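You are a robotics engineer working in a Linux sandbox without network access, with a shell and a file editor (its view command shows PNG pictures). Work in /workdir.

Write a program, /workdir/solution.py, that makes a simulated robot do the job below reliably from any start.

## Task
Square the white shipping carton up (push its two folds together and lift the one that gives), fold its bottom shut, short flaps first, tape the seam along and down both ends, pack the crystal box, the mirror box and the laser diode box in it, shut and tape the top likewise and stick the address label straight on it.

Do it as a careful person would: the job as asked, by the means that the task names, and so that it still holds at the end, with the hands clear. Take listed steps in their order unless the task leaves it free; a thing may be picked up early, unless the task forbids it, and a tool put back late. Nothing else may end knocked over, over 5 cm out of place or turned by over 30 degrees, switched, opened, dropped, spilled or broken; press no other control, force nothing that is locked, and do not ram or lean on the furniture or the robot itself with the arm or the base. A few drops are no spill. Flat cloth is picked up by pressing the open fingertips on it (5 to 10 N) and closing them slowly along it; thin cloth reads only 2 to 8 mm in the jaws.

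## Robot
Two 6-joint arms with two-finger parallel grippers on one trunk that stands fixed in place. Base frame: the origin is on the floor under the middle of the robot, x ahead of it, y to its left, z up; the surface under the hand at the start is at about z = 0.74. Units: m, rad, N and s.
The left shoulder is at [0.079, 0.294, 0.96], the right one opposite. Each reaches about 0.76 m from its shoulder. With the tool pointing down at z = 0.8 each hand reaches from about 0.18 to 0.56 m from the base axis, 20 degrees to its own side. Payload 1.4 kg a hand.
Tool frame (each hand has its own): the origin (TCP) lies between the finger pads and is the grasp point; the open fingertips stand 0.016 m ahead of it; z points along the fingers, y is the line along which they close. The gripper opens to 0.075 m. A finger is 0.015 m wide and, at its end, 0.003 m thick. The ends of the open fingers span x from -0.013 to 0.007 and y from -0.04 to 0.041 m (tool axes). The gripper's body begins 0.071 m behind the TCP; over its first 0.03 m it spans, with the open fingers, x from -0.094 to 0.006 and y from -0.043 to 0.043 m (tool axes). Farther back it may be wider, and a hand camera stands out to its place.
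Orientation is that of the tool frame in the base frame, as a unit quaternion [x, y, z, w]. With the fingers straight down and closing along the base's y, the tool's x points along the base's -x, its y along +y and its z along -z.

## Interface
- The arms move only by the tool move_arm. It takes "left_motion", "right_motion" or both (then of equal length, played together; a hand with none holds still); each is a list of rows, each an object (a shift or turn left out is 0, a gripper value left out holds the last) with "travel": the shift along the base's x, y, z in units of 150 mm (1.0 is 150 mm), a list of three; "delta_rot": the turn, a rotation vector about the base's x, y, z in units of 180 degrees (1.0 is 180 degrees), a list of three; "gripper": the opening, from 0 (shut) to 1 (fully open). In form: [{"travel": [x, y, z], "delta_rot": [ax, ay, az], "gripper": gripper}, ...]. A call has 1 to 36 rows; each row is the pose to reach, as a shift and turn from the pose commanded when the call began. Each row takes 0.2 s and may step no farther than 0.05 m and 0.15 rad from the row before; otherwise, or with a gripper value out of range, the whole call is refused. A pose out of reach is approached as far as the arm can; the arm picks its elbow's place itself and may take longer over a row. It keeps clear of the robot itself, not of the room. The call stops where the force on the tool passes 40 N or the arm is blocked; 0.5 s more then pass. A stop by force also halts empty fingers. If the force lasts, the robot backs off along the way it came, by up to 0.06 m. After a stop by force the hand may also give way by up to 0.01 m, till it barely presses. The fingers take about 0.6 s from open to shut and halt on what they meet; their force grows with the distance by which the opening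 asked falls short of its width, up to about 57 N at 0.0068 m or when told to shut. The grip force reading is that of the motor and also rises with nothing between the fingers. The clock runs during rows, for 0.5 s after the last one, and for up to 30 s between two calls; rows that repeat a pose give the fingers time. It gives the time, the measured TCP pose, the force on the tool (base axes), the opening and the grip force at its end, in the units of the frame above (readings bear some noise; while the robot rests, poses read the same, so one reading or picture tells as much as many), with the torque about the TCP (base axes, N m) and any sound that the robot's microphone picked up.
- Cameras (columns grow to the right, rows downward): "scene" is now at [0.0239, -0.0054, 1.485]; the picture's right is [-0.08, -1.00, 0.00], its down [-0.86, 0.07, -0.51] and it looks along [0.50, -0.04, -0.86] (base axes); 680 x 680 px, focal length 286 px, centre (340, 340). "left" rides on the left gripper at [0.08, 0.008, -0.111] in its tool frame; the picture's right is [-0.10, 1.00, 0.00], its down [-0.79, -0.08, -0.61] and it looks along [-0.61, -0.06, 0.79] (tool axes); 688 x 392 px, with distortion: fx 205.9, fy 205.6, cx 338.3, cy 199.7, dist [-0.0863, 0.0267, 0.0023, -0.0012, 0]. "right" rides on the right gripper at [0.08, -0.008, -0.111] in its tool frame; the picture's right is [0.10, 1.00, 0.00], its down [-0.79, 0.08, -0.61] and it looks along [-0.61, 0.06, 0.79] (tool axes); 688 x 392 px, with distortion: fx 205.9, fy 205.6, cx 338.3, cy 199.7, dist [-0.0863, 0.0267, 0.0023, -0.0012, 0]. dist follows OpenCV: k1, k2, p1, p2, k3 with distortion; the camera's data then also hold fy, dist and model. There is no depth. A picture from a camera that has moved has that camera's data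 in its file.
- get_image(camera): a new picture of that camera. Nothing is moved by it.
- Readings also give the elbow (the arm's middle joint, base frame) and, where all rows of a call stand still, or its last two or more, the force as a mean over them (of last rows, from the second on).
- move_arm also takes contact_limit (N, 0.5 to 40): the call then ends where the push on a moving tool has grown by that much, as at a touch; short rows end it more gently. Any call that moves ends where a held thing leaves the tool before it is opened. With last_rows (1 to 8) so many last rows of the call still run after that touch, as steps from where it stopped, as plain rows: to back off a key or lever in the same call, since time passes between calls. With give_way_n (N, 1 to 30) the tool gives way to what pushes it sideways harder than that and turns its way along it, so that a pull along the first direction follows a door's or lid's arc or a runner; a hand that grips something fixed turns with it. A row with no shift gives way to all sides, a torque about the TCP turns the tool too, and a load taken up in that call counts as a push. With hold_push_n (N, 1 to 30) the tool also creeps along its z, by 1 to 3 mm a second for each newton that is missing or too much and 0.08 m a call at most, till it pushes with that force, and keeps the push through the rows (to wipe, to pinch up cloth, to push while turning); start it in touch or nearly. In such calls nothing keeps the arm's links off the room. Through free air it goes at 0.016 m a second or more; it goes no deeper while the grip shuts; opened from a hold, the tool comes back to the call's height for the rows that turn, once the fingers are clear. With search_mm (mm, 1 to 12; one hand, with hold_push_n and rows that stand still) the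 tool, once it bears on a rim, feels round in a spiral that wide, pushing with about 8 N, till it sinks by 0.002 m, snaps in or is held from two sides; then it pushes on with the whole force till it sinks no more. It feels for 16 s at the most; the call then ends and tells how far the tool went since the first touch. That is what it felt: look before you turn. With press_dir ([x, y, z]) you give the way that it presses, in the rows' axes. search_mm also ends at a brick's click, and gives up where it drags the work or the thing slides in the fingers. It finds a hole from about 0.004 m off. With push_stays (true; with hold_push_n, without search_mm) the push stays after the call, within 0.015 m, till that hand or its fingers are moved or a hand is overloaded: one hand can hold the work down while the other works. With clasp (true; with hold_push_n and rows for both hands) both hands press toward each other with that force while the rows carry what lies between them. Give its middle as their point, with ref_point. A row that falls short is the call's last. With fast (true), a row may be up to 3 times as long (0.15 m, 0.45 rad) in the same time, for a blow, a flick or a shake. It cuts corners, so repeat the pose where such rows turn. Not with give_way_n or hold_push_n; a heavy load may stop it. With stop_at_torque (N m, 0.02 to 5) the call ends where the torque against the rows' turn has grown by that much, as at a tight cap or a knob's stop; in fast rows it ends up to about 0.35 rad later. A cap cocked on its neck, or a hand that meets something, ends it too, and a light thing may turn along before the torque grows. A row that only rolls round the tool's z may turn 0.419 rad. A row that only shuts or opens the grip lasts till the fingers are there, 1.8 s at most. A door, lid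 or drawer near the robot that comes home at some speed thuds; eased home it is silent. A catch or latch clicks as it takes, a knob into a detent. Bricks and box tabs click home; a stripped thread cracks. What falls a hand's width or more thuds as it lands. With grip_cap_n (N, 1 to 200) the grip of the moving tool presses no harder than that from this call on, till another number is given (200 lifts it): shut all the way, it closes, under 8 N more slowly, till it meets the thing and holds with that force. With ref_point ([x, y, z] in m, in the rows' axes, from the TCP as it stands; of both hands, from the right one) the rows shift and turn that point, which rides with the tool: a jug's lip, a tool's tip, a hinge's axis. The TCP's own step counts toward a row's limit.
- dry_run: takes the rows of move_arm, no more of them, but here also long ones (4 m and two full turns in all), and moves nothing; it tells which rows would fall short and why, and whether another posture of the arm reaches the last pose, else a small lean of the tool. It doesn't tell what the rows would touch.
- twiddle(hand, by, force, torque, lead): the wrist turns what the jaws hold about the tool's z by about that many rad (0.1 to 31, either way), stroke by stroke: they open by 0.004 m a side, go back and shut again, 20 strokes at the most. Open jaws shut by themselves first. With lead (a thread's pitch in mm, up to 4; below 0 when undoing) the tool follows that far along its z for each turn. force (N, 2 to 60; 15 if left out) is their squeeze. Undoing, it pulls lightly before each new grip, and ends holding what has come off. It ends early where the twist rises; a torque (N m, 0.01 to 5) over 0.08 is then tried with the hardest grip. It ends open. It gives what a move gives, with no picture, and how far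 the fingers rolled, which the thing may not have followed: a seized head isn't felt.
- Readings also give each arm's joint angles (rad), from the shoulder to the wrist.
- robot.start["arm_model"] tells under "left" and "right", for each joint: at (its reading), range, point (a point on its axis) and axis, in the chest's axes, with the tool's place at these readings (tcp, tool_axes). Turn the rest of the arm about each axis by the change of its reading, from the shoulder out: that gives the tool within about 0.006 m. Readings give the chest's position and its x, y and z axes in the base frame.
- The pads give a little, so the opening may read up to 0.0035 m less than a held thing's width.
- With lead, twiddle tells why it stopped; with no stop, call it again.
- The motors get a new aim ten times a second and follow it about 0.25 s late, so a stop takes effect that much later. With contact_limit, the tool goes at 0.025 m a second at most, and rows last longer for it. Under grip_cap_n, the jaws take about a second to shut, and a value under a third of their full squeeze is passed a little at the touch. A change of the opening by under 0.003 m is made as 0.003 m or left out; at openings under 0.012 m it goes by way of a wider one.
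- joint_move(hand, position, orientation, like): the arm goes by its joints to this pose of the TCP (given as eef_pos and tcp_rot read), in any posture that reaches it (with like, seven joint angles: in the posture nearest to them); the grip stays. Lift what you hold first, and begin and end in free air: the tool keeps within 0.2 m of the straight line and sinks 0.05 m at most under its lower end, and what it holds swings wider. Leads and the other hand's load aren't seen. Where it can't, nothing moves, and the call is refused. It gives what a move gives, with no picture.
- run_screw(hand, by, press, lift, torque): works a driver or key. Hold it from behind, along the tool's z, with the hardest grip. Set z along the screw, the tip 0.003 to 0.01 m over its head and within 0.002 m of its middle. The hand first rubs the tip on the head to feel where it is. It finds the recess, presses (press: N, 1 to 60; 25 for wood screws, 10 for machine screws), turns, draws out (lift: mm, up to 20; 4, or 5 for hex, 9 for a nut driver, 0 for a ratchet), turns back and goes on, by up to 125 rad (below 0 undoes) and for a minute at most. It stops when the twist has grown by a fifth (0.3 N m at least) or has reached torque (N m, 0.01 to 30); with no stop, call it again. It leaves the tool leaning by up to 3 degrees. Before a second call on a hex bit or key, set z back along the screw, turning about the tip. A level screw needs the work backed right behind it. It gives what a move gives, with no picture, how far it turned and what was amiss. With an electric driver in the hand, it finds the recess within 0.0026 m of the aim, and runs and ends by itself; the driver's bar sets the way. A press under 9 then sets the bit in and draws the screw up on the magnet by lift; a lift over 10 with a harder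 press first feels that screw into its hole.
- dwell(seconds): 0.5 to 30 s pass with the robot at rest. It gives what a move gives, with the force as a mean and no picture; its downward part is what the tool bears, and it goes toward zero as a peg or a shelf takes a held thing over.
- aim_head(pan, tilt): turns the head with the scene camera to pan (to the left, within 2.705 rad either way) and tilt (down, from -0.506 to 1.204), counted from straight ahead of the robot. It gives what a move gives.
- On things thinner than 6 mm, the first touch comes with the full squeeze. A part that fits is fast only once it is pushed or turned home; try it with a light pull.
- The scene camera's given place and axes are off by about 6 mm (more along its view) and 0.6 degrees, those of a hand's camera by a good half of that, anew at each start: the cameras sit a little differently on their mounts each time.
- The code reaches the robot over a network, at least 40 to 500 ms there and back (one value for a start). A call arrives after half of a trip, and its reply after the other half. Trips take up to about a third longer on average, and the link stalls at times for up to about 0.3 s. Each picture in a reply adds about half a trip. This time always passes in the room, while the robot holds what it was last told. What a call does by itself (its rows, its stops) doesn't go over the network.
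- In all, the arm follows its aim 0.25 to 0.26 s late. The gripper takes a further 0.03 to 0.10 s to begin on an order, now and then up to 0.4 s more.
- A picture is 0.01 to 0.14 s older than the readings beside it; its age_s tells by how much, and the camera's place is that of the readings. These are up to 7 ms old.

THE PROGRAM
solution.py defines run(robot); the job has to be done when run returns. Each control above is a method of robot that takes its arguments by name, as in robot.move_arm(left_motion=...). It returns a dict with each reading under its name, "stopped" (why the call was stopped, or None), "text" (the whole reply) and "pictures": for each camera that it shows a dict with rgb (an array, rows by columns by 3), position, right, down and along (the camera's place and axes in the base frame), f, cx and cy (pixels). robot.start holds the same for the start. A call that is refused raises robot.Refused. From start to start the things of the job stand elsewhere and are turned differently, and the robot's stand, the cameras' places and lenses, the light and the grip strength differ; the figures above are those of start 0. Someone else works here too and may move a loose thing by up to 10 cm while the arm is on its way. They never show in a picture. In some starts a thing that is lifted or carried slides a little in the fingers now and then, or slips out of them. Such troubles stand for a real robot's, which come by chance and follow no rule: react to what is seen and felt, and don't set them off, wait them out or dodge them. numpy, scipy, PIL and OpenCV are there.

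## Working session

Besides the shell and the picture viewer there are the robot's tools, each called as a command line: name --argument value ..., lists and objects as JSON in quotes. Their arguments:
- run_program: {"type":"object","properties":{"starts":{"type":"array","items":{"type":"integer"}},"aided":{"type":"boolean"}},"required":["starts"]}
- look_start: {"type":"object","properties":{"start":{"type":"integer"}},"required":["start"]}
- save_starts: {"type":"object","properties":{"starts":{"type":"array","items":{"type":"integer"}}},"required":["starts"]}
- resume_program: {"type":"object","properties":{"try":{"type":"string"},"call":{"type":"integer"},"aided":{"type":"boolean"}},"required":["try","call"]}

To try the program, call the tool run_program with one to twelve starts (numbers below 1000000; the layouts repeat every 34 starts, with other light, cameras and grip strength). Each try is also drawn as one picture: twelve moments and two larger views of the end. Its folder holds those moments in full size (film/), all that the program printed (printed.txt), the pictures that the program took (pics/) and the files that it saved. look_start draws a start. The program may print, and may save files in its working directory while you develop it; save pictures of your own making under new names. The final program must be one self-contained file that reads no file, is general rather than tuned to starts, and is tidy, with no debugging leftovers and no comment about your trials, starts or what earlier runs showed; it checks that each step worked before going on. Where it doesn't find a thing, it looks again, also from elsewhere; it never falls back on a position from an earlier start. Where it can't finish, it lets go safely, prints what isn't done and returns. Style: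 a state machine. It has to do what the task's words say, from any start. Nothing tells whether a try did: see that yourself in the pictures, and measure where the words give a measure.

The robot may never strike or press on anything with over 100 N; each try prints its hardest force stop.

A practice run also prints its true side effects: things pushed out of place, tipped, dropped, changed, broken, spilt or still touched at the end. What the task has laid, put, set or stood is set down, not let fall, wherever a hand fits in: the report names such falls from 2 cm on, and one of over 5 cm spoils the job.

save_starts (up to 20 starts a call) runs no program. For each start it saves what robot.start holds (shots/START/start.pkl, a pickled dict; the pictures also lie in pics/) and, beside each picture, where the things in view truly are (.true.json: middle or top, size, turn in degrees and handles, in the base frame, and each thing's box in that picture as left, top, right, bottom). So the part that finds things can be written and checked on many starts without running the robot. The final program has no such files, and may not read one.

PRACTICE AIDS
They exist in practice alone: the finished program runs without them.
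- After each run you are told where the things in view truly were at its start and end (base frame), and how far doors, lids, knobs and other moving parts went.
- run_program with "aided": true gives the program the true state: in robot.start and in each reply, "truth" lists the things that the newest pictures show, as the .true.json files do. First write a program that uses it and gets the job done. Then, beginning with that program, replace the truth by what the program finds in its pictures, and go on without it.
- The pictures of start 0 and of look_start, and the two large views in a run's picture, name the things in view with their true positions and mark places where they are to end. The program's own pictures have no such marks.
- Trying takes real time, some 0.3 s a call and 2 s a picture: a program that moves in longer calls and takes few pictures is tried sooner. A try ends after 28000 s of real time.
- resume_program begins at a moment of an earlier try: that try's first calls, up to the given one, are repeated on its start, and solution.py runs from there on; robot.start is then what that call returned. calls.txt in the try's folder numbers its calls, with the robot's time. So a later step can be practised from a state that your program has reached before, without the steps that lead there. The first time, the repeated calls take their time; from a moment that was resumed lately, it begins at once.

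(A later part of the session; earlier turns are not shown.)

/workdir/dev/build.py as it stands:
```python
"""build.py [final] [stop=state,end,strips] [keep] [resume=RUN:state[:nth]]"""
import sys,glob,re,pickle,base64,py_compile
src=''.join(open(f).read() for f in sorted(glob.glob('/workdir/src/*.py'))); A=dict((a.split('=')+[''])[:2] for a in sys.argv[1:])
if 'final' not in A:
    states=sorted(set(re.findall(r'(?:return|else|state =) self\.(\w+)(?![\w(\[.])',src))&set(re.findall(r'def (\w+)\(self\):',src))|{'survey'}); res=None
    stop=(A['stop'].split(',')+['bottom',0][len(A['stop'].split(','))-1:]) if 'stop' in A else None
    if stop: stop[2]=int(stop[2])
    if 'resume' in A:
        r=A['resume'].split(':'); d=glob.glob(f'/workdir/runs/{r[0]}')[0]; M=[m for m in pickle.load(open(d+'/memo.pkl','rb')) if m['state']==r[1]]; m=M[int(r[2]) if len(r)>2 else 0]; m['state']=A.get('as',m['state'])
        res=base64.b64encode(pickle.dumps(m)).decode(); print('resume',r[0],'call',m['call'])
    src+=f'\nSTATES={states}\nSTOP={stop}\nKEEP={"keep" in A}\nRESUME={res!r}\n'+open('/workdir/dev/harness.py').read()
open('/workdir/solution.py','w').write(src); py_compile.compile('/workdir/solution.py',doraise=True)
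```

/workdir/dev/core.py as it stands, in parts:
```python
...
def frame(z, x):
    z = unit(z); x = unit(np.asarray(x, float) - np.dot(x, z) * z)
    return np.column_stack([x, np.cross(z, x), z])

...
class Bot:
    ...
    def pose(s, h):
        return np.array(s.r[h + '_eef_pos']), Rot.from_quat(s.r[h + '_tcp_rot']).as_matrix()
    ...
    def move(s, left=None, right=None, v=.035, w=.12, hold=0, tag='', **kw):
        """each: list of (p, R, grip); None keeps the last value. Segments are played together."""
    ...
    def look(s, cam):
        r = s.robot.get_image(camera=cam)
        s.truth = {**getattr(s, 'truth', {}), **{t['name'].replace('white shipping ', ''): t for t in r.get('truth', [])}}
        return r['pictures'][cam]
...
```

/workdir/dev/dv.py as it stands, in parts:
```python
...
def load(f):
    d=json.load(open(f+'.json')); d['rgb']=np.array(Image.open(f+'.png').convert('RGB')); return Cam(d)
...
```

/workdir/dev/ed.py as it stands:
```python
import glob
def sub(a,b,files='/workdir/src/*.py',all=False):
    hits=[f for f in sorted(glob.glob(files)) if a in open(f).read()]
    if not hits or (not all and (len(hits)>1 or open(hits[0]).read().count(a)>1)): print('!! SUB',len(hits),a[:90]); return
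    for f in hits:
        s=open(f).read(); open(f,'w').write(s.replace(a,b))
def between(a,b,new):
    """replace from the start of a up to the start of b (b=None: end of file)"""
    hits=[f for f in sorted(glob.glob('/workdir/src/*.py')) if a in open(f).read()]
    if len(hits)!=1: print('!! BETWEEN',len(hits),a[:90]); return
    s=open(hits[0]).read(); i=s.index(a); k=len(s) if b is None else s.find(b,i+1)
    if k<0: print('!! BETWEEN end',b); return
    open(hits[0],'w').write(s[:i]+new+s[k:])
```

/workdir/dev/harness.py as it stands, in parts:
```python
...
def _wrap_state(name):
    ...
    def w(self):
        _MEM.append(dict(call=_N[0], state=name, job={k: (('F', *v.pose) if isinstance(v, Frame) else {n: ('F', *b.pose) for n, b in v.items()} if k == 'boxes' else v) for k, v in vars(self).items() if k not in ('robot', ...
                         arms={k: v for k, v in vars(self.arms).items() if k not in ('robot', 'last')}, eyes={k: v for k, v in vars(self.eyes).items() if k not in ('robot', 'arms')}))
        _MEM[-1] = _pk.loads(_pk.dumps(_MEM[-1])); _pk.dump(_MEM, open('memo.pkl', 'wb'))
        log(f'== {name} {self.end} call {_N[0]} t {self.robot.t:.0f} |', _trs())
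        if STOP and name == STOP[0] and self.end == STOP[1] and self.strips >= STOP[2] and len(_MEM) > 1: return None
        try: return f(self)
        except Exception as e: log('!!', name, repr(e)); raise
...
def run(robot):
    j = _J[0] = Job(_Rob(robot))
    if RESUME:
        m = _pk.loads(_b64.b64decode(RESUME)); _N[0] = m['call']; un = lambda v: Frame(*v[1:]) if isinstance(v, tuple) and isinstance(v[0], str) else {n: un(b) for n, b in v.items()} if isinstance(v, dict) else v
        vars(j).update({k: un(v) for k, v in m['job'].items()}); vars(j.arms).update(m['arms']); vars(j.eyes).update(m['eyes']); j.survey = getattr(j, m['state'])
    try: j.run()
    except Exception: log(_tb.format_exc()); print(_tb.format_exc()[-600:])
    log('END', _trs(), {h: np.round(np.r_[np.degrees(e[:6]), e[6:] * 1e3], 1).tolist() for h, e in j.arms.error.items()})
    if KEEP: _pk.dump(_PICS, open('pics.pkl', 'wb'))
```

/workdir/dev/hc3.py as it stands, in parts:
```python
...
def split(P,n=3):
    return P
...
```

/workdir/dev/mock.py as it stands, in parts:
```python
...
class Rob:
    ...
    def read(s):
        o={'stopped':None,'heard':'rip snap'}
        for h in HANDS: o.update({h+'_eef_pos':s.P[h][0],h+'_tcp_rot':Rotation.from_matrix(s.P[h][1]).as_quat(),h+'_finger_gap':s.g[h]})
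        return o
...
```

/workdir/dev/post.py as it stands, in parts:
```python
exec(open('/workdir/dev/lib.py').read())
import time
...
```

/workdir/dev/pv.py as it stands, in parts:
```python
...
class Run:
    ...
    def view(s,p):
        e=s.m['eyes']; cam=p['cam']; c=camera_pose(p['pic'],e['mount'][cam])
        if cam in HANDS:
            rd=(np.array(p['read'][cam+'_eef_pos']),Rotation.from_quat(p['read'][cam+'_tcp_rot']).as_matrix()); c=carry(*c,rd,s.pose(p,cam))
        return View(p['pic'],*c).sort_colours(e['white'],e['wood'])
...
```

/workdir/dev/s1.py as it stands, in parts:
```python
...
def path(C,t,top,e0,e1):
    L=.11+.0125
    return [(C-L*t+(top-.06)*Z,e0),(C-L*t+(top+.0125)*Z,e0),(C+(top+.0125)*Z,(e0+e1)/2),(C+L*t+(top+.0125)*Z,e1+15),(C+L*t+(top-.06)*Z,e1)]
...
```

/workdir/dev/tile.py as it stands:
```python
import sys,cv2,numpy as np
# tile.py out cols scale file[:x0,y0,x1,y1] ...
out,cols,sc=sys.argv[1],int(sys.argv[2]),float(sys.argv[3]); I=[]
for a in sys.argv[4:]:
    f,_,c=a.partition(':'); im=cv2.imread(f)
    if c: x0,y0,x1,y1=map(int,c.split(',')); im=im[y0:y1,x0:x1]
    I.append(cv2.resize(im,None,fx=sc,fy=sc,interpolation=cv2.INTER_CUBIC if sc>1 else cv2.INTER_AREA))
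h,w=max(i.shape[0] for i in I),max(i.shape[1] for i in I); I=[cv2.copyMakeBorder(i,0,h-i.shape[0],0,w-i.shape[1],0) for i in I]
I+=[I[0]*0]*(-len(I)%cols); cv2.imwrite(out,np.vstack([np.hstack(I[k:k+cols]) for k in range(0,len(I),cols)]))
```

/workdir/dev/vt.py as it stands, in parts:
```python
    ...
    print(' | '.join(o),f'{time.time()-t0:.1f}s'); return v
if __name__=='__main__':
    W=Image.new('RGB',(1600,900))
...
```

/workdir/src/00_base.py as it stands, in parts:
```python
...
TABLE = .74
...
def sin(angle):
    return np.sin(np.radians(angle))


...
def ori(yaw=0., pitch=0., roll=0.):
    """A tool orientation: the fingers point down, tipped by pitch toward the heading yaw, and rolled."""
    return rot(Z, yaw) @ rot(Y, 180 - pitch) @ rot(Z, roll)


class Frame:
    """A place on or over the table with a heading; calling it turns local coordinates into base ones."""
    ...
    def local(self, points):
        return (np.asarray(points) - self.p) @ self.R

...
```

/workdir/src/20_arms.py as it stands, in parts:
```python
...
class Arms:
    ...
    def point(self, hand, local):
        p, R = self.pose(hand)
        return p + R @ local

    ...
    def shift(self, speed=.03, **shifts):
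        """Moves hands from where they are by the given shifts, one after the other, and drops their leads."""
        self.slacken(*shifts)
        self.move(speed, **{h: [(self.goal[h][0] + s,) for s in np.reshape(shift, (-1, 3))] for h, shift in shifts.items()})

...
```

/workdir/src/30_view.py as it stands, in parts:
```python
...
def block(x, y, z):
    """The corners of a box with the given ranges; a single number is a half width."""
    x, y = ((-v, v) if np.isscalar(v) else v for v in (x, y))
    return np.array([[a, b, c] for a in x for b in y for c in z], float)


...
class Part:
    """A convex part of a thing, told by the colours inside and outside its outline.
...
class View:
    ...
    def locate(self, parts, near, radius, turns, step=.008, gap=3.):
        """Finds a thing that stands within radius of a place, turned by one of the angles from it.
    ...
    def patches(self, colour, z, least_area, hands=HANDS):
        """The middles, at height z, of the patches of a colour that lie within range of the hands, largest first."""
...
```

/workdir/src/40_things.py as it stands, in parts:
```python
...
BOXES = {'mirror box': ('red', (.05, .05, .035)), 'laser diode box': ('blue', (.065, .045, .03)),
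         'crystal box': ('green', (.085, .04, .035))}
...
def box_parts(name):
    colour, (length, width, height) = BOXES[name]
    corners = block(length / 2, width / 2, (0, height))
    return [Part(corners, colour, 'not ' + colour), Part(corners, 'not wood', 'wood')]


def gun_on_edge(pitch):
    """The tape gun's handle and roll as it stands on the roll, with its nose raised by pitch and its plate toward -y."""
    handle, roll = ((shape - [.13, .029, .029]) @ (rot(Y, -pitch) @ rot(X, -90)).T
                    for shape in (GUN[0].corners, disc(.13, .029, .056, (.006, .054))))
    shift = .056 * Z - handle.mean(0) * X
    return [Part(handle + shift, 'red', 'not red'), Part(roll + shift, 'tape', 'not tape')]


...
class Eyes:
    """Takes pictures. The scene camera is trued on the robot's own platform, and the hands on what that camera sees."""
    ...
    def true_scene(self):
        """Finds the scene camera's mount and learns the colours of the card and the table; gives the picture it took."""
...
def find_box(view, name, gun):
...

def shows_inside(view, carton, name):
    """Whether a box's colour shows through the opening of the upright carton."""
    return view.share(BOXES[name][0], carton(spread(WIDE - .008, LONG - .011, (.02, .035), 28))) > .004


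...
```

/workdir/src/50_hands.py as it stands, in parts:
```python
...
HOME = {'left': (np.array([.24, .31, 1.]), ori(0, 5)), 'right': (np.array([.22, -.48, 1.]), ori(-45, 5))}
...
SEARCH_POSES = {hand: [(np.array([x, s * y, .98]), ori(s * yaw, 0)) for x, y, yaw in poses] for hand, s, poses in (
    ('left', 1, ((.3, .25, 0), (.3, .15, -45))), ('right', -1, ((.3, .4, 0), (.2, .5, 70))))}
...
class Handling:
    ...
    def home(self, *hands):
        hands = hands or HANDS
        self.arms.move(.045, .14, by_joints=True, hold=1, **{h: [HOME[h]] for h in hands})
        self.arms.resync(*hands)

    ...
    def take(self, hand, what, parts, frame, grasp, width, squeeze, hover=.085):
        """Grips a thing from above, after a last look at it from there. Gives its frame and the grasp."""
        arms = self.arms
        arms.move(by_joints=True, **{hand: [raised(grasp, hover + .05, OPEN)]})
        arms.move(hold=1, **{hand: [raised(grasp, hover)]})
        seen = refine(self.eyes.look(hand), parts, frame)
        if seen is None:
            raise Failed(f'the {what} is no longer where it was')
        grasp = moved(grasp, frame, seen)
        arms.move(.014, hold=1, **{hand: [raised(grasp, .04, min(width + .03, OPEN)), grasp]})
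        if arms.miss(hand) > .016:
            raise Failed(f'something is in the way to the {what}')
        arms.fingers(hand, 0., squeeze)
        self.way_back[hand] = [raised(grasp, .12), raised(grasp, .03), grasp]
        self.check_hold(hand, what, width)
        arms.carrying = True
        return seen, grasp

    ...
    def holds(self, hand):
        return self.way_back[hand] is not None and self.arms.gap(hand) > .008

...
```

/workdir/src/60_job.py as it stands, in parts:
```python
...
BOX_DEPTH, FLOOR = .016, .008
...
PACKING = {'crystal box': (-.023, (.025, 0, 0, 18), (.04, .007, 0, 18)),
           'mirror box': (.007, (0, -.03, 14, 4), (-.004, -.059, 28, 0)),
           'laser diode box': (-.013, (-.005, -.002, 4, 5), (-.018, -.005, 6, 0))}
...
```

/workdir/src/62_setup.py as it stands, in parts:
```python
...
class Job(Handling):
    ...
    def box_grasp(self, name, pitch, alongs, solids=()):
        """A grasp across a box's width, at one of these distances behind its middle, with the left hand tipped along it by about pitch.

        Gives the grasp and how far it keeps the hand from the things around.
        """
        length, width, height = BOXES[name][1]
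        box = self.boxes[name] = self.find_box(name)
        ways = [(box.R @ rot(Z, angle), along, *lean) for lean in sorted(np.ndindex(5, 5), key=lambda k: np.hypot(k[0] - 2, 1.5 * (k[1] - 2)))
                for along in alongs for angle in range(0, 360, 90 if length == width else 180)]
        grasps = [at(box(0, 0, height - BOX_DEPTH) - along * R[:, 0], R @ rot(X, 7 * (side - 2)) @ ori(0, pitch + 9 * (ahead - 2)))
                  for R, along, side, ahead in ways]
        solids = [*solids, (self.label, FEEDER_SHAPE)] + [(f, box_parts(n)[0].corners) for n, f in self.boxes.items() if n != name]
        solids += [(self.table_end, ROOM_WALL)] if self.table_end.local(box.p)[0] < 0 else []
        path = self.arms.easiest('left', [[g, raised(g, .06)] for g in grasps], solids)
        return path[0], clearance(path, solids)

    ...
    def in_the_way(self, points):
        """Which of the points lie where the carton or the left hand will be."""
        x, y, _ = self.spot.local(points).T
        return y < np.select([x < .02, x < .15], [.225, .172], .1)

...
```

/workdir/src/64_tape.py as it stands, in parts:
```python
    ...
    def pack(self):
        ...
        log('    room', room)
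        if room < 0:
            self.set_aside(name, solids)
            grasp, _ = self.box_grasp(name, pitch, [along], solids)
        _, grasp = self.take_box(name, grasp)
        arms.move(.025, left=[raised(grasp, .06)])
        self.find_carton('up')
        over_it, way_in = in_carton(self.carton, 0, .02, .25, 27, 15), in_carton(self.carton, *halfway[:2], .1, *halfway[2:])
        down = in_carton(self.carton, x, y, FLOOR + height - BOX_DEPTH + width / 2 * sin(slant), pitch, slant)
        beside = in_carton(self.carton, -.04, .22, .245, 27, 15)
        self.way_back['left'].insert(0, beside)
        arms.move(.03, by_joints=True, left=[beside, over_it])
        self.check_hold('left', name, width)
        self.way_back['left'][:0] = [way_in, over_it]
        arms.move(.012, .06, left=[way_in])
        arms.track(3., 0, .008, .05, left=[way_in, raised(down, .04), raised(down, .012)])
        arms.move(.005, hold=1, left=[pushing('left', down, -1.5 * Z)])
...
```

```bash
cd /workdir; grep -n "box_parts\|BOXES\|self.boxes\|find_box" src/*.py dev/*.py | cut -c1-220; cat dev/lib.py | head -60
```

```text
src/40_things.py:7:BOXES = {'mirror box': ('red', (.05, .05, .035)), 'laser diode box': ('blue', (.065, .045, .03)),
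src/40_things.py:29:def box_parts(name):
src/40_things.py:30:    colour, (length, width, height) = BOXES[name]
src/40_things.py:168:def find_box(view, name, gun):
src/40_things.py:169:    colour, (length, width, height) = BOXES[name]
src/40_things.py:170:    found = [view.locate(box_parts(name), Frame(*point[:2], 0), .03, range(0, 180, 10), .004, 1.5)
src/40_things.py:179:    return view.share(BOXES[name][0], carton(spread(WIDE - .008, LONG - .011, (.02, .035), 28))) > .004
src/62_setup.py:24:        self.boxes, self.end, self.strips, self.opening = {}, 'bottom', 0, 90.
src/62_setup.py:35:        self.boxes, self.table_end = {name: self.find_box(name) for name in BOXES}, table_end(self.eyes.look())
src/62_setup.py:37:        things += [(box_parts(name)[0], box) for name, box in self.boxes.items()]
src/62_setup.py:46:    def find_box(self, name):
src/62_setup.py:47:        return self.search(name, lambda view: find_box(view, name, self.gun), 'left')
src/62_setup.py:54:        length, width, height = BOXES[name][1]
src/62_setup.py:55:        box = self.boxes[name] = self.find_box(name)
src/62_setup.py:60:        solids = [*solids, (self.label, FEEDER_SHAPE)] + [(f, box_parts(n)[0].corners) for n, f in self.boxes.items() if n != name]
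src/62_setup.py:66:        return self.take('left', name, box_parts(name), self.boxes[name], grasp, BOXES[name][1][1], BOX_SQUEEZE)
src/62_setup.py:84:        name = next((n for n, box in self.boxes.items() if self.in_the_way(box(box_parts(n)[0].corners)).any()), None)
src/62_setup.py:92:        (length, width, _), corners = BOXES[name][1], box_parts(name)[0].corners
src/62_setup.py:94:        box = self.boxes[name]
src/62_setup.py:115:        self.boxes[name] = self.find_box(name)
src/64_tape.py:162:        name = next(n for n in PACKING if n in self.boxes)
src/64_tape.py:163:        arms, (along, halfway, (x, y, pitch, slant)), (_, width, height) = self.arms, PACKING[name], BOXES[name][1]
src/64_tape.py:200:        self.boxes = {name: box for name, box in self.boxes.items() if not any(shows_inside(v, self.carton, name) for v in views)}
src/64_tape.py:201:        return self.pack if self.boxes else self.fold_short_flaps
src/69_machine.py:17:            key = state.__name__, self.end, self.strips, len(self.boxes)
dev/fb.py:10:    for name in BOXES:
dev/fb.py:12:        colour,(l,w,h)=BOXES[name]; c=np.array(T[name]['centre'])
dev/fb.py:13:        found=[v.locate(box_parts(name),Frame(*p[:2],0),.03,range(0,180,10),.004,1.5) for a,p in v.patches(colour,TABLE+.7*h,2e-4,['left']) if a<2*l*w and np.linalg.norm(gun.local(p)*[.45,1,0]-[.025,.01,0])>
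dev/hc.py:7:    L=[(FLAT[0],F)]+[(box_parts(n)[0],Frame(*T[n]['centre'][:2],T[n]['yaw']+90)) for n in BOXES if n in T]
dev/hc2.py:7:    L=[(FLAT[0],F)]+[(box_parts(n)[0],Frame(*T[n]['centre'][:2],T[n]['yaw']+90)) for n in BOXES if n in T]
dev/hc3.py:10:    L=[(Part(flat(),'white','wood'),F)]+[(box_parts(n)[0],Frame(*T[n]['centre'][:2],T[n]['yaw']+90)) for n in BOXES if n in T]
dev/mock.py:46:j.boxes={n:Frame(.3+.1*i,.3,0) for i,n in enumerate(BOXES)}
dev/pf.py:39:        L=[(p,gf(T['red tape gun'])) for p in GUN]+[(box_parts(n)[0],Frame(*T[n]['centre'][:2],T[n]['yaw']+90)) for n in BOXES]+[(p,Frame(*T['address label']['centre'][:2],T['address label']['yaw']+90)) for 
dev/pk.py:11:HP={n:hand_points(BOXES[n][1][1]+.01) for n in N}
dev/pk.py:15:        x,y,o,p,t,x1,y1,p1,t1,x2,y2,p2,t2=w*[.001,.001,.001,1,1,.001,.001,1,1,.001,.001,1,1]; L,W,H=BOXES[n][1]
dev/spots.py:33:    j.boxes={n:Frame(.3+.1*i,.3,0) for i,n in enumerate(BOXES)}; j.check_hold=lambda *a:None; j.find_gun=lambda:j.gun; j.take_label=lambda:None
dev/vt.py:13:    for n in BOXES:
dev/vt.py:14:        if n in T: o.append(n[0]+' '+cmp(find_box(v,n,g or Frame(0,-1,0)),*T[n]['centre'][:2],T[n]['yaw']+90,90 if 'mirr' in n else 180))
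import glob,sys,pickle
exec(''.join(open(f).read() for f in sorted(glob.glob('/workdir/src/[0-5]*.py'))))
log=lambda *a:None
def views(run,cam='scene'):
    d=sorted(glob.glob(f'/workdir/runs/{run}'))[-1]; M=pickle.load(open(d+'/memo.pkl','rb'))[-1]; E=M['eyes']
    for i,p in enumerate(pickle.load(open(d+'/pics.pkl','rb'))):
        if p['cam']!=cam or p['who'].startswith('survey') or '<survey' in p['who']: continue
        P,R=camera_pose(p['pic'],E['mount'][cam])
        if cam!='scene':
            rd=np.array(p['read'][cam+'_eef_pos']),Rotation.from_quat(p['read'][cam+'_tcp_rot']).as_matrix(); e=M['arms']['error'][cam]
            a,b=tool_pose(cam,joints(cam,*rd)+e[:6]); p['tool']=(a+e[6:],b); P,R=carry(P,R,rd,p['tool'])
        yield i,View(p['pic'],P,R).sort_colours(E['white'],E['wood']),p
import json,re
def run_view(run,name):
    """a scene picture of a run, from its pics folder"""
    d=sorted(glob.glob(f'/workdir/runs/{run}'))[-1]; E=pickle.load(open(d+'/memo.pkl','rb'))[-1]['eyes']
    shot=json.load(open(f'{d}/pics/{name}.json')); shot['rgb']=cv2.imread(f'{d}/pics/{name}.png')[...,::-1]
    return View(shot,*camera_pose(shot,E['mount'][name.split('_')[1]])).sort_colours(E['white'],E['wood'])
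def job_of(run,k=1):
    d=sorted(glob.glob(f'/workdir/runs/{run}'))[-1]; return pickle.load(open(d+'/memo.pkl','rb'))[k]['job']
import os
def pic_after(run,call):
    """the name of the first picture taken after a call"""
    d=sorted(glob.glob(f'/workdir/runs/{run}'))[-1]
    calls=[int(l.split()[0]) for l in open(d+'/calls.txt') if 'get_image' in l]
    pics=sorted({f[:-4] for f in os.listdir(d+'/pics') if f.endswith('.png')},key=lambda f:int(f.split('_')[0]))[-len(calls):]
    return next((p for c,p in zip(calls,pics) if c>call),None)
def hand_view(run,name):
    """a hand picture of a run; the tool's reading is worked out from the camera's stated place"""
    d=sorted(glob.glob(f'/workdir/runs/{run}'))[-1]; M=pickle.load(open(d+'/memo.pkl','rb'))[-1]; E=M['eyes']; cam=name.split('_')[1]
    shot=json.load(open(f'{d}/pics/{name}.json')); shot['rgb']=cv2.imread(f'{d}/pics/{name}.png')[...,::-1]
    s=SIDE[cam]; pc=np.array([.08,.008*s,-.111]); Rc=Rotation.from_matrix(np.column_stack([[-.1*s,1,0],[-.79,-.08*s,-.61],[-.61,-.06*s,.79]])).as_matrix()
    P0,R0=camera_pose(shot,np.zeros(6)); Rt=R0@Rc.T; rd=(P0-Rt@pc,Rt); e=M['arms']['error'][cam]
    a,b=tool_pose(cam,joints(cam,*rd)+e[:6])
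    return View(shot,*carry(*camera_pose(shot,E['mount'][cam]),rd,(a+e[6:],b))).sort_colours(E['white'],E['wood'])
def draw(v,parts,f,col,im,s=1):
    for part in parts: cv2.polylines(im,[cv2.convexHull((v.px(f(part.corners))*s).astype(np.int32))],True,col,1)
```

```bash
cd /workdir; cat > src/68_exp.py <<'E'

    def exp(self):
        self.eyes.look()
        for way in SEARCH_POSES['left'] + [(np.array([.42, .3, .98]), ori(0, 10)), (np.array([.4, .38, .96]), ori(-40, 10))]:
            self.arms.move(by_joints=True, hold=1, left=[way])
            self.eyes.look('left')
        self.home('left')
        return None
E
python3 dev/build.py keep resume=158_start201:pack:2 as=exp
```

```text
resume 158_start201 call 371
```

resume_program --try "158_start201" --call 371 --aided true

```text
start 201: the program ran to its end; ended at 759 s after 10 calls; force stops 0; side effects: pk mirrors was dropped, not set down; mirror box was let fall 6 cm into its place; picture: runs/159_start201/film.png
truly, at the start (base frame, m): white shipping carton middle [0.372, -0.02, 0.742], turned -74.0 degrees; crystal box middle [0.357, 0.35, 0.757], turned 121.0 degrees; white shipping carton inside top [0.329, -0.032, 0.818], turned -74.0 degrees; mirror box middle [0.576, 0.301, 0.757], turned 22.0 degrees; laser diode box middle [0.265, 0.233, 0.755], turned 53.0 degrees; address label middle [0.427, 0.201, 0.815], turned -77.0 degrees; white shipping carton left bottom flap middle [0.281, -0.009, 0.748], turned to 0.0 degrees (shut 90.0, open 0.0); white shipping carton front bottom flap middle [0.286, -0.044, 0.742], turned to 0.0 degrees (shut 90.0, open 0.0); white shipping carton left wall middle [0.362, 0.014, 0.748], turned to 2.0 degrees (shut 90.0, open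 0.0); white shipping carton back bottom flap middle [0.326, -0.188, 0.751], turned to 0.0 degrees (shut 90.0, open 0.0); white shipping carton back wall middle [0.412, -0.164, 0.751], turned to 178.0 degrees (shut 90.0, open 0.0); white shipping carton left top flap middle [0.444, 0.037, 0.748], turned to 0.0 degrees (shut 90.0, open 0.0); white shipping carton front top flap middle [0.457, 0.004, 0.742], turned to 0.0 degrees (shut 90.0, open 0.0); label feeder middle [0.453, 0.207, 0.777], turned -77.0 degrees; white shipping carton back top flap middle [0.498, -0.141, 0.751], turned to 0.0 degrees (shut 90.0, open 0.0); red tape gun middle [0.389, -0.364, 0.769], turned 5.0 degrees
truly, at the end (base frame, m): white shipping carton middle [0.317, -0.072, 0.792], turned 90.0 degrees; crystal box middle [0.437, -0.037, 0.764], turned 3.0 degrees; mirror box middle [0.541, 0.273, 0.765], turned 43.0 degrees; laser diode box middle [0.265, 0.233, 0.755], turned 53.0 degrees; address label middle [0.427, 0.201, 0.815], turned -77.0 degrees; red tape gun middle [0.384, -0.552, 0.769], turned -111.0 degrees; label feeder middle [0.453, 0.207, 0.777], turned -77.0 degrees; white shipping carton right top flap middle [0.394, 0.043, 0.877], turned to -0.4 degrees (shut 90.0, open 0.0); white shipping carton right wall middle [0.395, 0.042, 0.792], turned to 87.7 degrees (shut 90.0, open 0.0); white shipping carton left top flap middle [0.394, -0.181, 0.877], turned to 0.0 degrees (shut 90.0, open 0.0); white shipping carton front top flap middle [0.317, -0.072, 0.881], turned to -0.8 degrees (shut 90.0, open 0.0); white shipping carton left wall middle [0.394, -0.181, 0.792], turned to 87.7 degrees (shut 90.0, open 0.0); white shipping carton right bottom flap middle [0.396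, 0.004, 0.745], turned to 89.7 degrees (shut 90.0, open 0.0)
truly, parts that move: white shipping carton left bottom flap turns from 90 (shut) to 0 (open) degrees: 0 at the start, -0.5 to 90 on the way, 89.7 at the end; white shipping carton front bottom flap turns from 90 (shut) to 0 (open) degrees: 0 at the start, -2 to 90.3 on the way, 90 at the end; white shipping carton left wall turns from 90 (shut) to 0 (open) degrees: 2 at the start, 2 to 135 on the way, 87.7 at the end; white shipping carton back bottom flap turns from 90 (shut) to 0 (open) degrees: 0 at the start, -21.2 to 90.3 on the way, 90 at the end; white shipping carton back wall turns from 90 (shut) to 0 (open) degrees: 178 at the start, 45 to 178 on the way, 92.3 at the end; white shipping carton left top flap turns from 90 (shut) to 0 (open) degrees: 0 at the start, 0 to 0 on the way, 0 at the end; white shipping carton front top flap turns from 90 (shut) to 0 (open) degrees: 0 at the start, -9.5 to 5.1 on the way, -0.8 at the end; white shipping carton back top flap turns from 90 (shut) to 0 (open) degrees: 0 at the start, -20.9 to 11.3 on the way, 1.3 at the end
The job is at its end.
```

```bash
cd /workdir; rm src/68_exp.py; d=$(ls -d runs/159*); ls $d/pics/*.png | tail -5; f=($(ls $d/pics/*.png | tail -5)); python3 dev/tile.py /tmp/a.png 2 1 ${f[0]} ${f[1]} ${f[2]} ${f[3]} ${f[4]}
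```

```text
runs/159_start201/pics/423_scene.png
runs/159_start201/pics/425_left.png
runs/159_start201/pics/427_left.png
runs/159_start201/pics/429_left.png
runs/159_start201/pics/431_left.png
```

View /tmp/a.png

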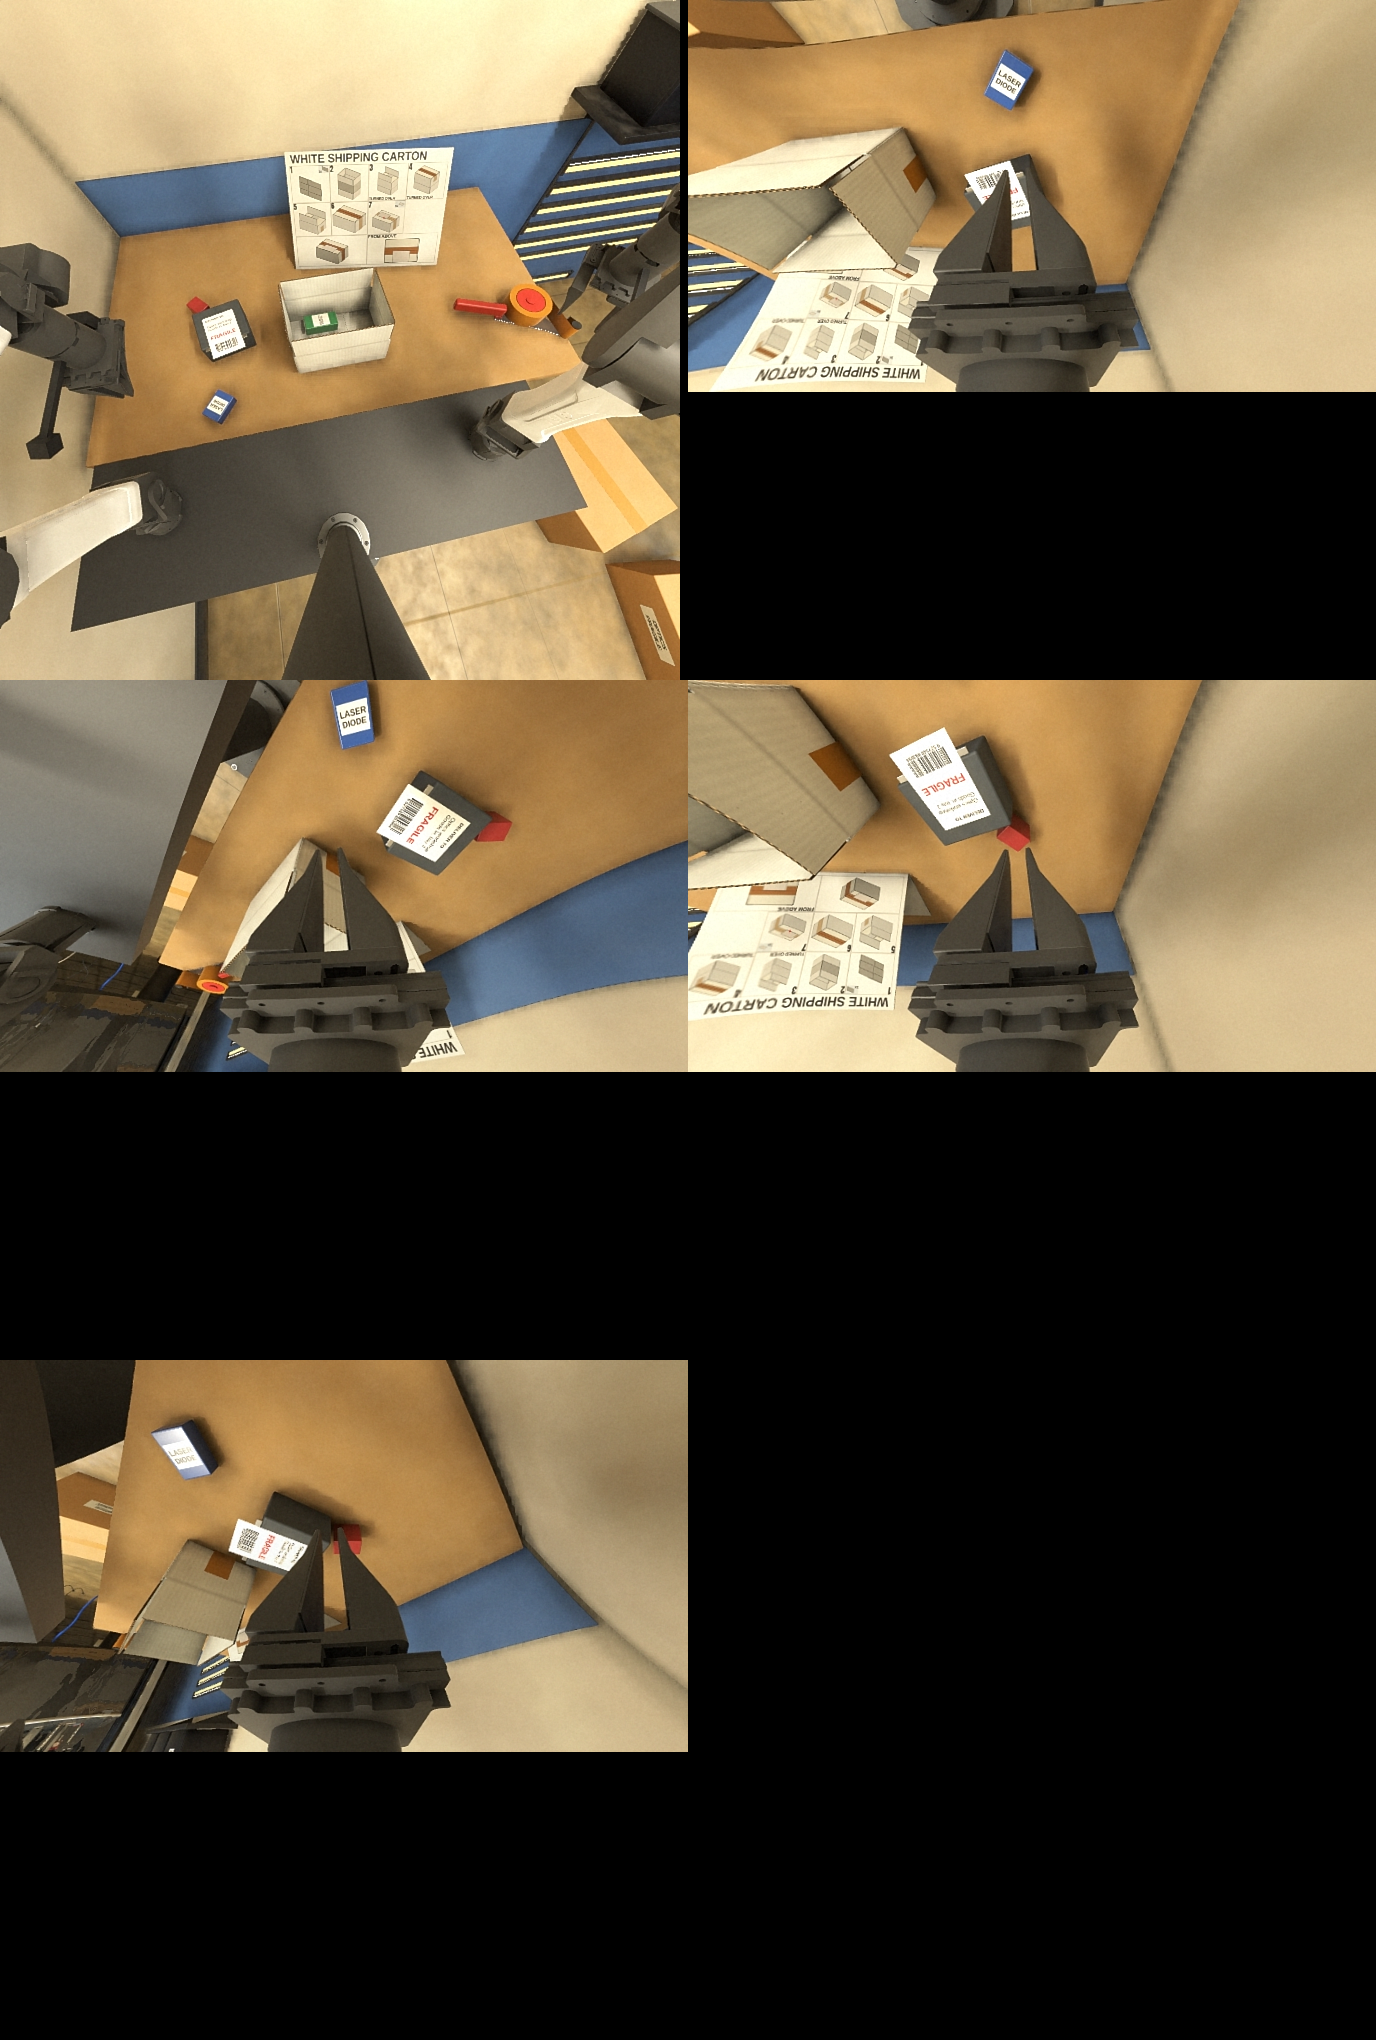

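```bash
cd /workdir; python3 - <<'E'
import sys; sys.path.insert(0,'dev')
from ed import *
between("def box_parts(name):","def gun_on_edge(",'''def box_parts(colour, size):
    corners = block(size[0] / 2, size[1] / 2, (0, size[2]))
    return [Part(corners, colour, 'not ' + colour), Part(corners, 'not wood', 'wood')]


class Box(Frame):
    """One of the small boxes, with its length, width and height as it lies."""

    def __init__(self, frame, colour, size):
        super().__init__(*frame.pose)
        self.size, self.parts = size, box_parts(colour, size)
        self.corners = self.parts[0].corners


''')
E
grep -n -A14 "^def box_parts" src/40_things.py | head -20; cat dev/vt.py | head -20
cat > /tmp/b.py <<'E'
exec(open('/workdir/dev/lib.py').read())
def lies(v,name,gun=Frame(0,-1,0)):
    colour,(l,w,h)=BOXES[name]
    pts=[p for a,p in v.patches(colour,TABLE+.7*h,2e-4,['left']) if a<2*l*w and np.linalg.norm(gun.local(p)*[.45,1,0]-[.025,.01,0])>.06][:5]
    out=[]
    for size in dict.fromkeys([(l,w,h),(l,h,w),(w,h,l)]):
        f,s=max((v.locate(box_parts(colour,size),Frame(*p[:2],0),.03,range(0,180,10),.004,1.5) for p in pts),key=lambda x:x[1],default=(None,0))
        out.append((f,s))
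    return out
if __name__=='__main__':
  for n in ('423_scene','425_left','427_left','429_left','431_left'):
    v=(run_view if 'scene' in n else hand_view)('159_start201',n)
    for name in ('mirror box','laser diode box'):
        print(n,name,[(f and np.round(f.pose,3).tolist(),round(s,2)) for f,s in lies(v,name,Frame(.4,-.47,-110))])
E
python3 /tmp/b.py
```

```text
29:def box_parts(colour, size):
30-    corners = block(size[0] / 2, size[1] / 2, (0, size[2]))
31-    return [Part(corners, colour, 'not ' + colour), Part(corners, 'not wood', 'wood')]
32-
33-
34-class Box(Frame):
35-    """One of the small boxes, with its length, width and height as it lies."""
36-
37-    def __init__(self, frame, colour, size):
38-        super().__init__(*frame.pose)
39-        self.size, self.parts = size, box_parts(colour, size)
40-        self.corners = self.parts[0].corners
41-
42-
43-def gun_on_edge(pitch):
import glob,pickle,time,sys
for f in sorted(glob.glob('/workdir/src/[0-4]*.py')): exec(open(f).read())
from PIL import Image, ImageDraw
np.set_printoptions(suppress=True,linewidth=200)
class R:
    def __init__(s,p): s.p=p
    def get_image(s,camera): return {'pictures':{camera:s.p}}
def cmp(F,x,y,a,per=360): return 'None' if F is None else f'{(F.p[0]-x)*1e3:3.0f} {(F.p[1]-y)*1e3:3.0f} {wrap(F.yaw-a,per):4.1f}'
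def test(pic,T,tag):
    t0=time.time(); e=Eyes(R(pic),None); v=e.true_scene(); o=[tag]; g=find_gun(v)
    if 'white shipping carton' in T:
        t=T['white shipping carton']; F=Frame(*t['centre'][:2],t['yaw']+90); o.append('C '+cmp(find_flat(v),*F(0,-FLAT_SHIFT)[:2],F.yaw))
    for n in BOXES:
        if n in T: o.append(n[0]+' '+cmp(find_box(v,n,g or Frame(0,-1,0)),*T[n]['centre'][:2],T[n]['yaw']+90,90 if 'mirr' in n else 180))
    if 'red tape gun' in T: t=T['red tape gun']; o.append('G '+cmp(g,*t['handles'][0][:2],t['yaw']))
    if 'address label' in T: t=T['address label']; o.append('L '+cmp(find_label(v),*t['centre'][:2],t['yaw']+90))
    print(' | '.join(o),f'{time.time()-t0:.1f}s'); return v
if __name__=='__main__':
    W=Image.new('RGB',(1600,900))
    for i in range(12):Traceback (most recent call last):
  File "/tmp/b.py", line 12, in <module>
    v=(run_view if 'scene' in n else hand_view)('159_start201',n)
  File "<string>", line 16, in run_view
FileNotFoundError: [Errno 2] No such file or directory: '/workdir/runs/159_start201/memo.pkl'
```

```bash
cd /workdir; cp runs/158_start201/memo.pkl runs/159_start201/; python3 /tmp/b.py; cat > /tmp/b2.py <<'E'
exec(open('/tmp/b.py').read().split("if __name__")[0])
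class R:
    def __init__(s,p): s.p=p
    def get_image(s,camera): return {'pictures':{camera:s.p}}
for d in sorted(glob.glob('/workdir/shots/*'),key=lambda d:int(d.split('/')[-1])):
    S=pickle.load(open(d+'/start.pkl','rb')); T={t['name']:t for t in json.load(open(d+'/pics/000_scene.true.json'))} if isinstance(json.load(open(d+'/pics/000_scene.true.json')),list) else None
    try: v=Eyes(R(S['pictures']['scene']),None).true_scene()
    except Exception as e: continue
    print(d.split('/')[-1],' | '.join(n[0]+' '+' '.join(f'{s:.2f}' for f,s in lies(v,n)) for n in BOXES))
E
python3 /tmp/b2.py
```

```text
423_scene mirror box [([0.54, 0.281, 42.003], np.float64(0.4)), ([0.534, 0.269, 41.333], np.float64(0.48))]
423_scene laser diode box [([0.265, 0.231, 141.452], np.float64(0.77)), ([0.261, 0.226, 142.271], np.float64(0.78)), ([0.253, 0.231, 142.772], np.float64(0.5))]
425_left mirror box [(None, 0), (None, 0)]
425_left laser diode box [([0.266, 0.233, 143.55], np.float64(0.84)), ([0.269, 0.237, 143.371], np.float64(0.49)), ([0.273, 0.231, 53.761], np.float64(0.47))]
427_left mirror box [([0.549, 0.282, 43.1], np.float64(0.37)), ([0.538, 0.273, 40.512], np.float64(0.56))]
427_left laser diode box [([0.265, 0.232, 143.35], np.float64(0.99)), ([0.267, 0.237, 143.192], np.float64(0.54)), ([0.272, 0.23, 143.793], np.float64(0.5))]
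429_left mirror box [([0.544, 0.281, 43.644], np.float64(0.48)), ([0.536, 0.276, 41.039], np.float64(0.6))]
429_left laser diode box [(None, 0), (None, 0), (None, 0)]
431_left mirror box [([0.545, 0.274, 46.741], np.float64(0.52)), ([0.538, 0.279, 43.031], np.float64(0.59))]
431_left laser diode box [(None, 0), (None, 0), (None, 0)]
0 m 0.77 0.75 | l 0.83 0.75 0.50 | c 0.77 0.79 0.40
1 m 0.31 0.29 | l 0.67 0.46 0.42 | c 0.78 0.60 0.44
2 m 0.52 0.56 | l 0.83 0.52 0.75 | c 0.00 0.00 0.00
3 m 0.71 0.58 | l 0.54 0.38 0.46 | c 0.60 0.54 0.58
4 m 0.71 0.65 | l 0.46 0.38 0.27 | c 0.81 0.85 0.40
5 m 0.81 0.77 | l 0.88 0.92 0.46 | c 0.79 0.69 0.62
6 m 0.79 0.83 | l 0.83 0.60 0.56 | c 0.65 0.56 0.42
7 m 0.46 0.48 | l 0.42 0.44 0.42 | c 0.77 0.60 0.62
8 m 0.73 0.44 | l 0.81 0.58 0.46 | c 0.71 0.60 0.60
9 m 0.88 0.71 | l 0.75 0.65 0.44 | c 0.79 0.88 0.38
10 m 0.67 0.62 | l 0.73 0.48 0.58 | c 0.54 0.60 0.54
11 m 0.79 0.58 | l 0.90 0.69 0.40 | c 0.67 0.67 0.44
12 m 0.71 0.50 | l 0.83 0.60 0.42 | c 0.66 0.71 0.38
13 m 0.52 0.52 | l 0.79 0.56 0.44 | c 0.86 0.79 0.42
14 m 0.69 0.69 | l 0.68 0.58 0.50 | c 0.82 0.70 0.35
15 m 0.83 0.52 | l 0.65 0.56 0.54 | c 0.83 0.78 0.46
16 m 0.00 0.00 | l 0.56 0.50 0.40 | c 0.79 0.76 0.42
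17 m 0.69 0.65 | l 0.90 0.75 0.48 | c 0.88 0.92 0.35
18 m 0.77 0.65 | l 0.76 0.50 0.40 | c 0.35 0.35 0.19
19 m 0.71 0.62 | l 0.79 0.54 0.58 | c 0.88 0.77 0.40
20 m 0.69 0.62 | l 0.58 0.62 0.42 | c 0.92 0.81 0.40
21 m 0.75 0.48 | l 0.71 0.50 0.50 | c 0.80 0.76 0.46
22 m 0.65 0.71 | l 0.69 0.60 0.38 | c 0.86 0.89 0.40
23 m 0.83 0.60 | l 0.75 0.48 0.62 | c 0.82 0.78 0.46
24 m 0.77 0.71 | l 0.62 0.50 0.69 | c 0.85 0.90 0.35
25 m 0.69 0.56 | l 0.52 0.52 0.38 | c 0.84 0.91 0.42
26 m 0.73 0.58 | l 0.66 0.52 0.58 | c 0.21 0.25 0.17
27 m 0.69 0.67 | l 0.85 0.88 0.48 | c 0.54 0.50 0.40
28 m 0.31 0.40 | l 0.69 0.48 0.56 | c 0.84 0.78 0.35
29 m 0.23 0.25 | l 0.75 0.46 0.56 | c 0.80 0.60 0.46
30 m 0.71 0.50 | l 0.75 0.60 0.44 | c 0.67 0.69 0.35
31 m 0.81 0.81 | l 0.90 0.73 0.60 | c 0.65 0.62 0.48
32 m 0.67 0.50 | l 0.79 0.75 0.42 | c 0.77 0.71 0.60
33 m 0.73 0.52 | l 0.00 0.00 0.00 | c 0.80 0.65 0.38
```

```bash
cd /workdir; python3 - <<'E'
import sys; sys.path.insert(0,'dev')
from ed import *
between("def find_box(view, name, gun):","def shows_inside(",'''def find_box(view, name, gun):
    """A box that stands upright, or else one that has fallen on its side or end."""
    colour, (length, width, height) = BOXES[name]
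    places = [Frame(*point[:2], 0) for area, point in view.patches(colour, TABLE + .7 * height, 2e-4, ['left'])
              if area < 2 * length * width and np.linalg.norm(gun.local(point) * [.45, 1, 0] - [.025, .01, 0]) > .06][:5]
    for size in ((length, width, height), (length, height, width), (width, height, length)):
        found = [view.locate(box_parts(colour, size), place, .03, range(0, 180, 10), .004, 1.5) for place in places]
        frame, share = max(found, key=lambda f: f[1], default=(None, 0))
        if share > .45:
            return Box(frame, colour, size)
    return None


''')
sub("things += [(box_parts(name)[0], box) for name, box in self.boxes.items()]","things += [(box.parts[0], box) for box in self.boxes.values()]")
sub('''        length, width, height = BOXES[name][1]
        box = self.boxes[name] = self.find_box(name)
''','''        box = self.boxes[name] = self.find_box(name)
        length, width, height = box.size
''')
sub("for along in alongs for angle in range(0, 360, 90 if length == width else 180)]","for along in np.clip(alongs, .015 - length / 2, length / 2 - .015) for angle in range(0, 360, 90 if length == width else 180)]")
sub("[(f, box_parts(n)[0].corners) for n, f in self.boxes.items() if n != name]","[(other, other.corners) for other in self.boxes.values() if other is not box]")
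sub("self.take('left', name, box_parts(name), self.boxes[name], grasp,","self.take('left', name, self.boxes[name].parts, self.boxes[name], grasp,")
sub("self.in_the_way(box(box_parts(n)[0].corners)).any()","self.in_the_way(box(box.corners)).any()")
sub('''        (length, width, _), corners = BOXES[name][1], box_parts(name)[0].corners
        grasp, _ = self.box_grasp(name, 8, (0, length / 2 - .015, .015 - length / 2), solids)
        box = self.boxes[name]
''','''        grasp, _ = self.box_grasp(name, 8, (0, .03, -.03), solids)
        box, corners, width = self.boxes[name], self.boxes[name].corners, BOXES[name][1][1]
''')
sub("arms, (along, halfway, (x, y, pitch, slant)), (_, width, height) = self.arms, PACKING[name], BOXES[name][1]","arms, (along, halfway, (x, y, pitch, slant)), width = self.arms, PACKING[name], BOXES[name][1][1]")
sub("FLOOR + height - BOX_DEPTH + width / 2 * sin(slant), pitch, slant)","FLOOR + self.boxes[name].size[2] - BOX_DEPTH + width / 2 * sin(slant), pitch, slant)")
sub('''        arms = self.arms
        arms.shift(.01, **{hand: [0 * Z]})
        if not self.holds(hand):''','''        arms = self.arms
        if np.linalg.norm(arms.pose(hand)[0] - HOME[hand][0]) < .02:
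            return
        arms.shift(.01, **{hand: [0 * Z]})
        if not self.holds(hand):''')
s=open('dev/harness.py').read()
s=s.replace("{n: ('F', *b.pose) for n, b in v.items()}","{n: ('B', *b.pose, BOXES[n][0], b.size) for n, b in v.items()}")
s=s.replace("un = lambda v: Frame(*v[1:]) if isinstance(v, tuple) and isinstance(v[0], str) else {n: un(b) for n, b in v.items()} if isinstance(v, dict) else v",
 "un = lambda v: Frame(*v[1:]) if isinstance(v, tuple) and isinstance(v[0], str) else {n: Box(Frame(*b[1:4]), *(b[4:] or BOXES[n])) for n, b in v.items()} if isinstance(v, dict) else v")
open('dev/harness.py','w').write(s)
E
grep -n "box_parts" src/*.py | cut -c1-120; python3 dev/build.py resume=158_start201:pack:2
```

```text
src/40_things.py:29:def box_parts(colour, size):
src/40_things.py:39:        self.size, self.parts = size, box_parts(colour, size)
src/40_things.py:182:        found = [view.locate(box_parts(colour, size), place, .03, range(0, 180, 10), .004, 1.5) for
resume 158_start201 call 371
```

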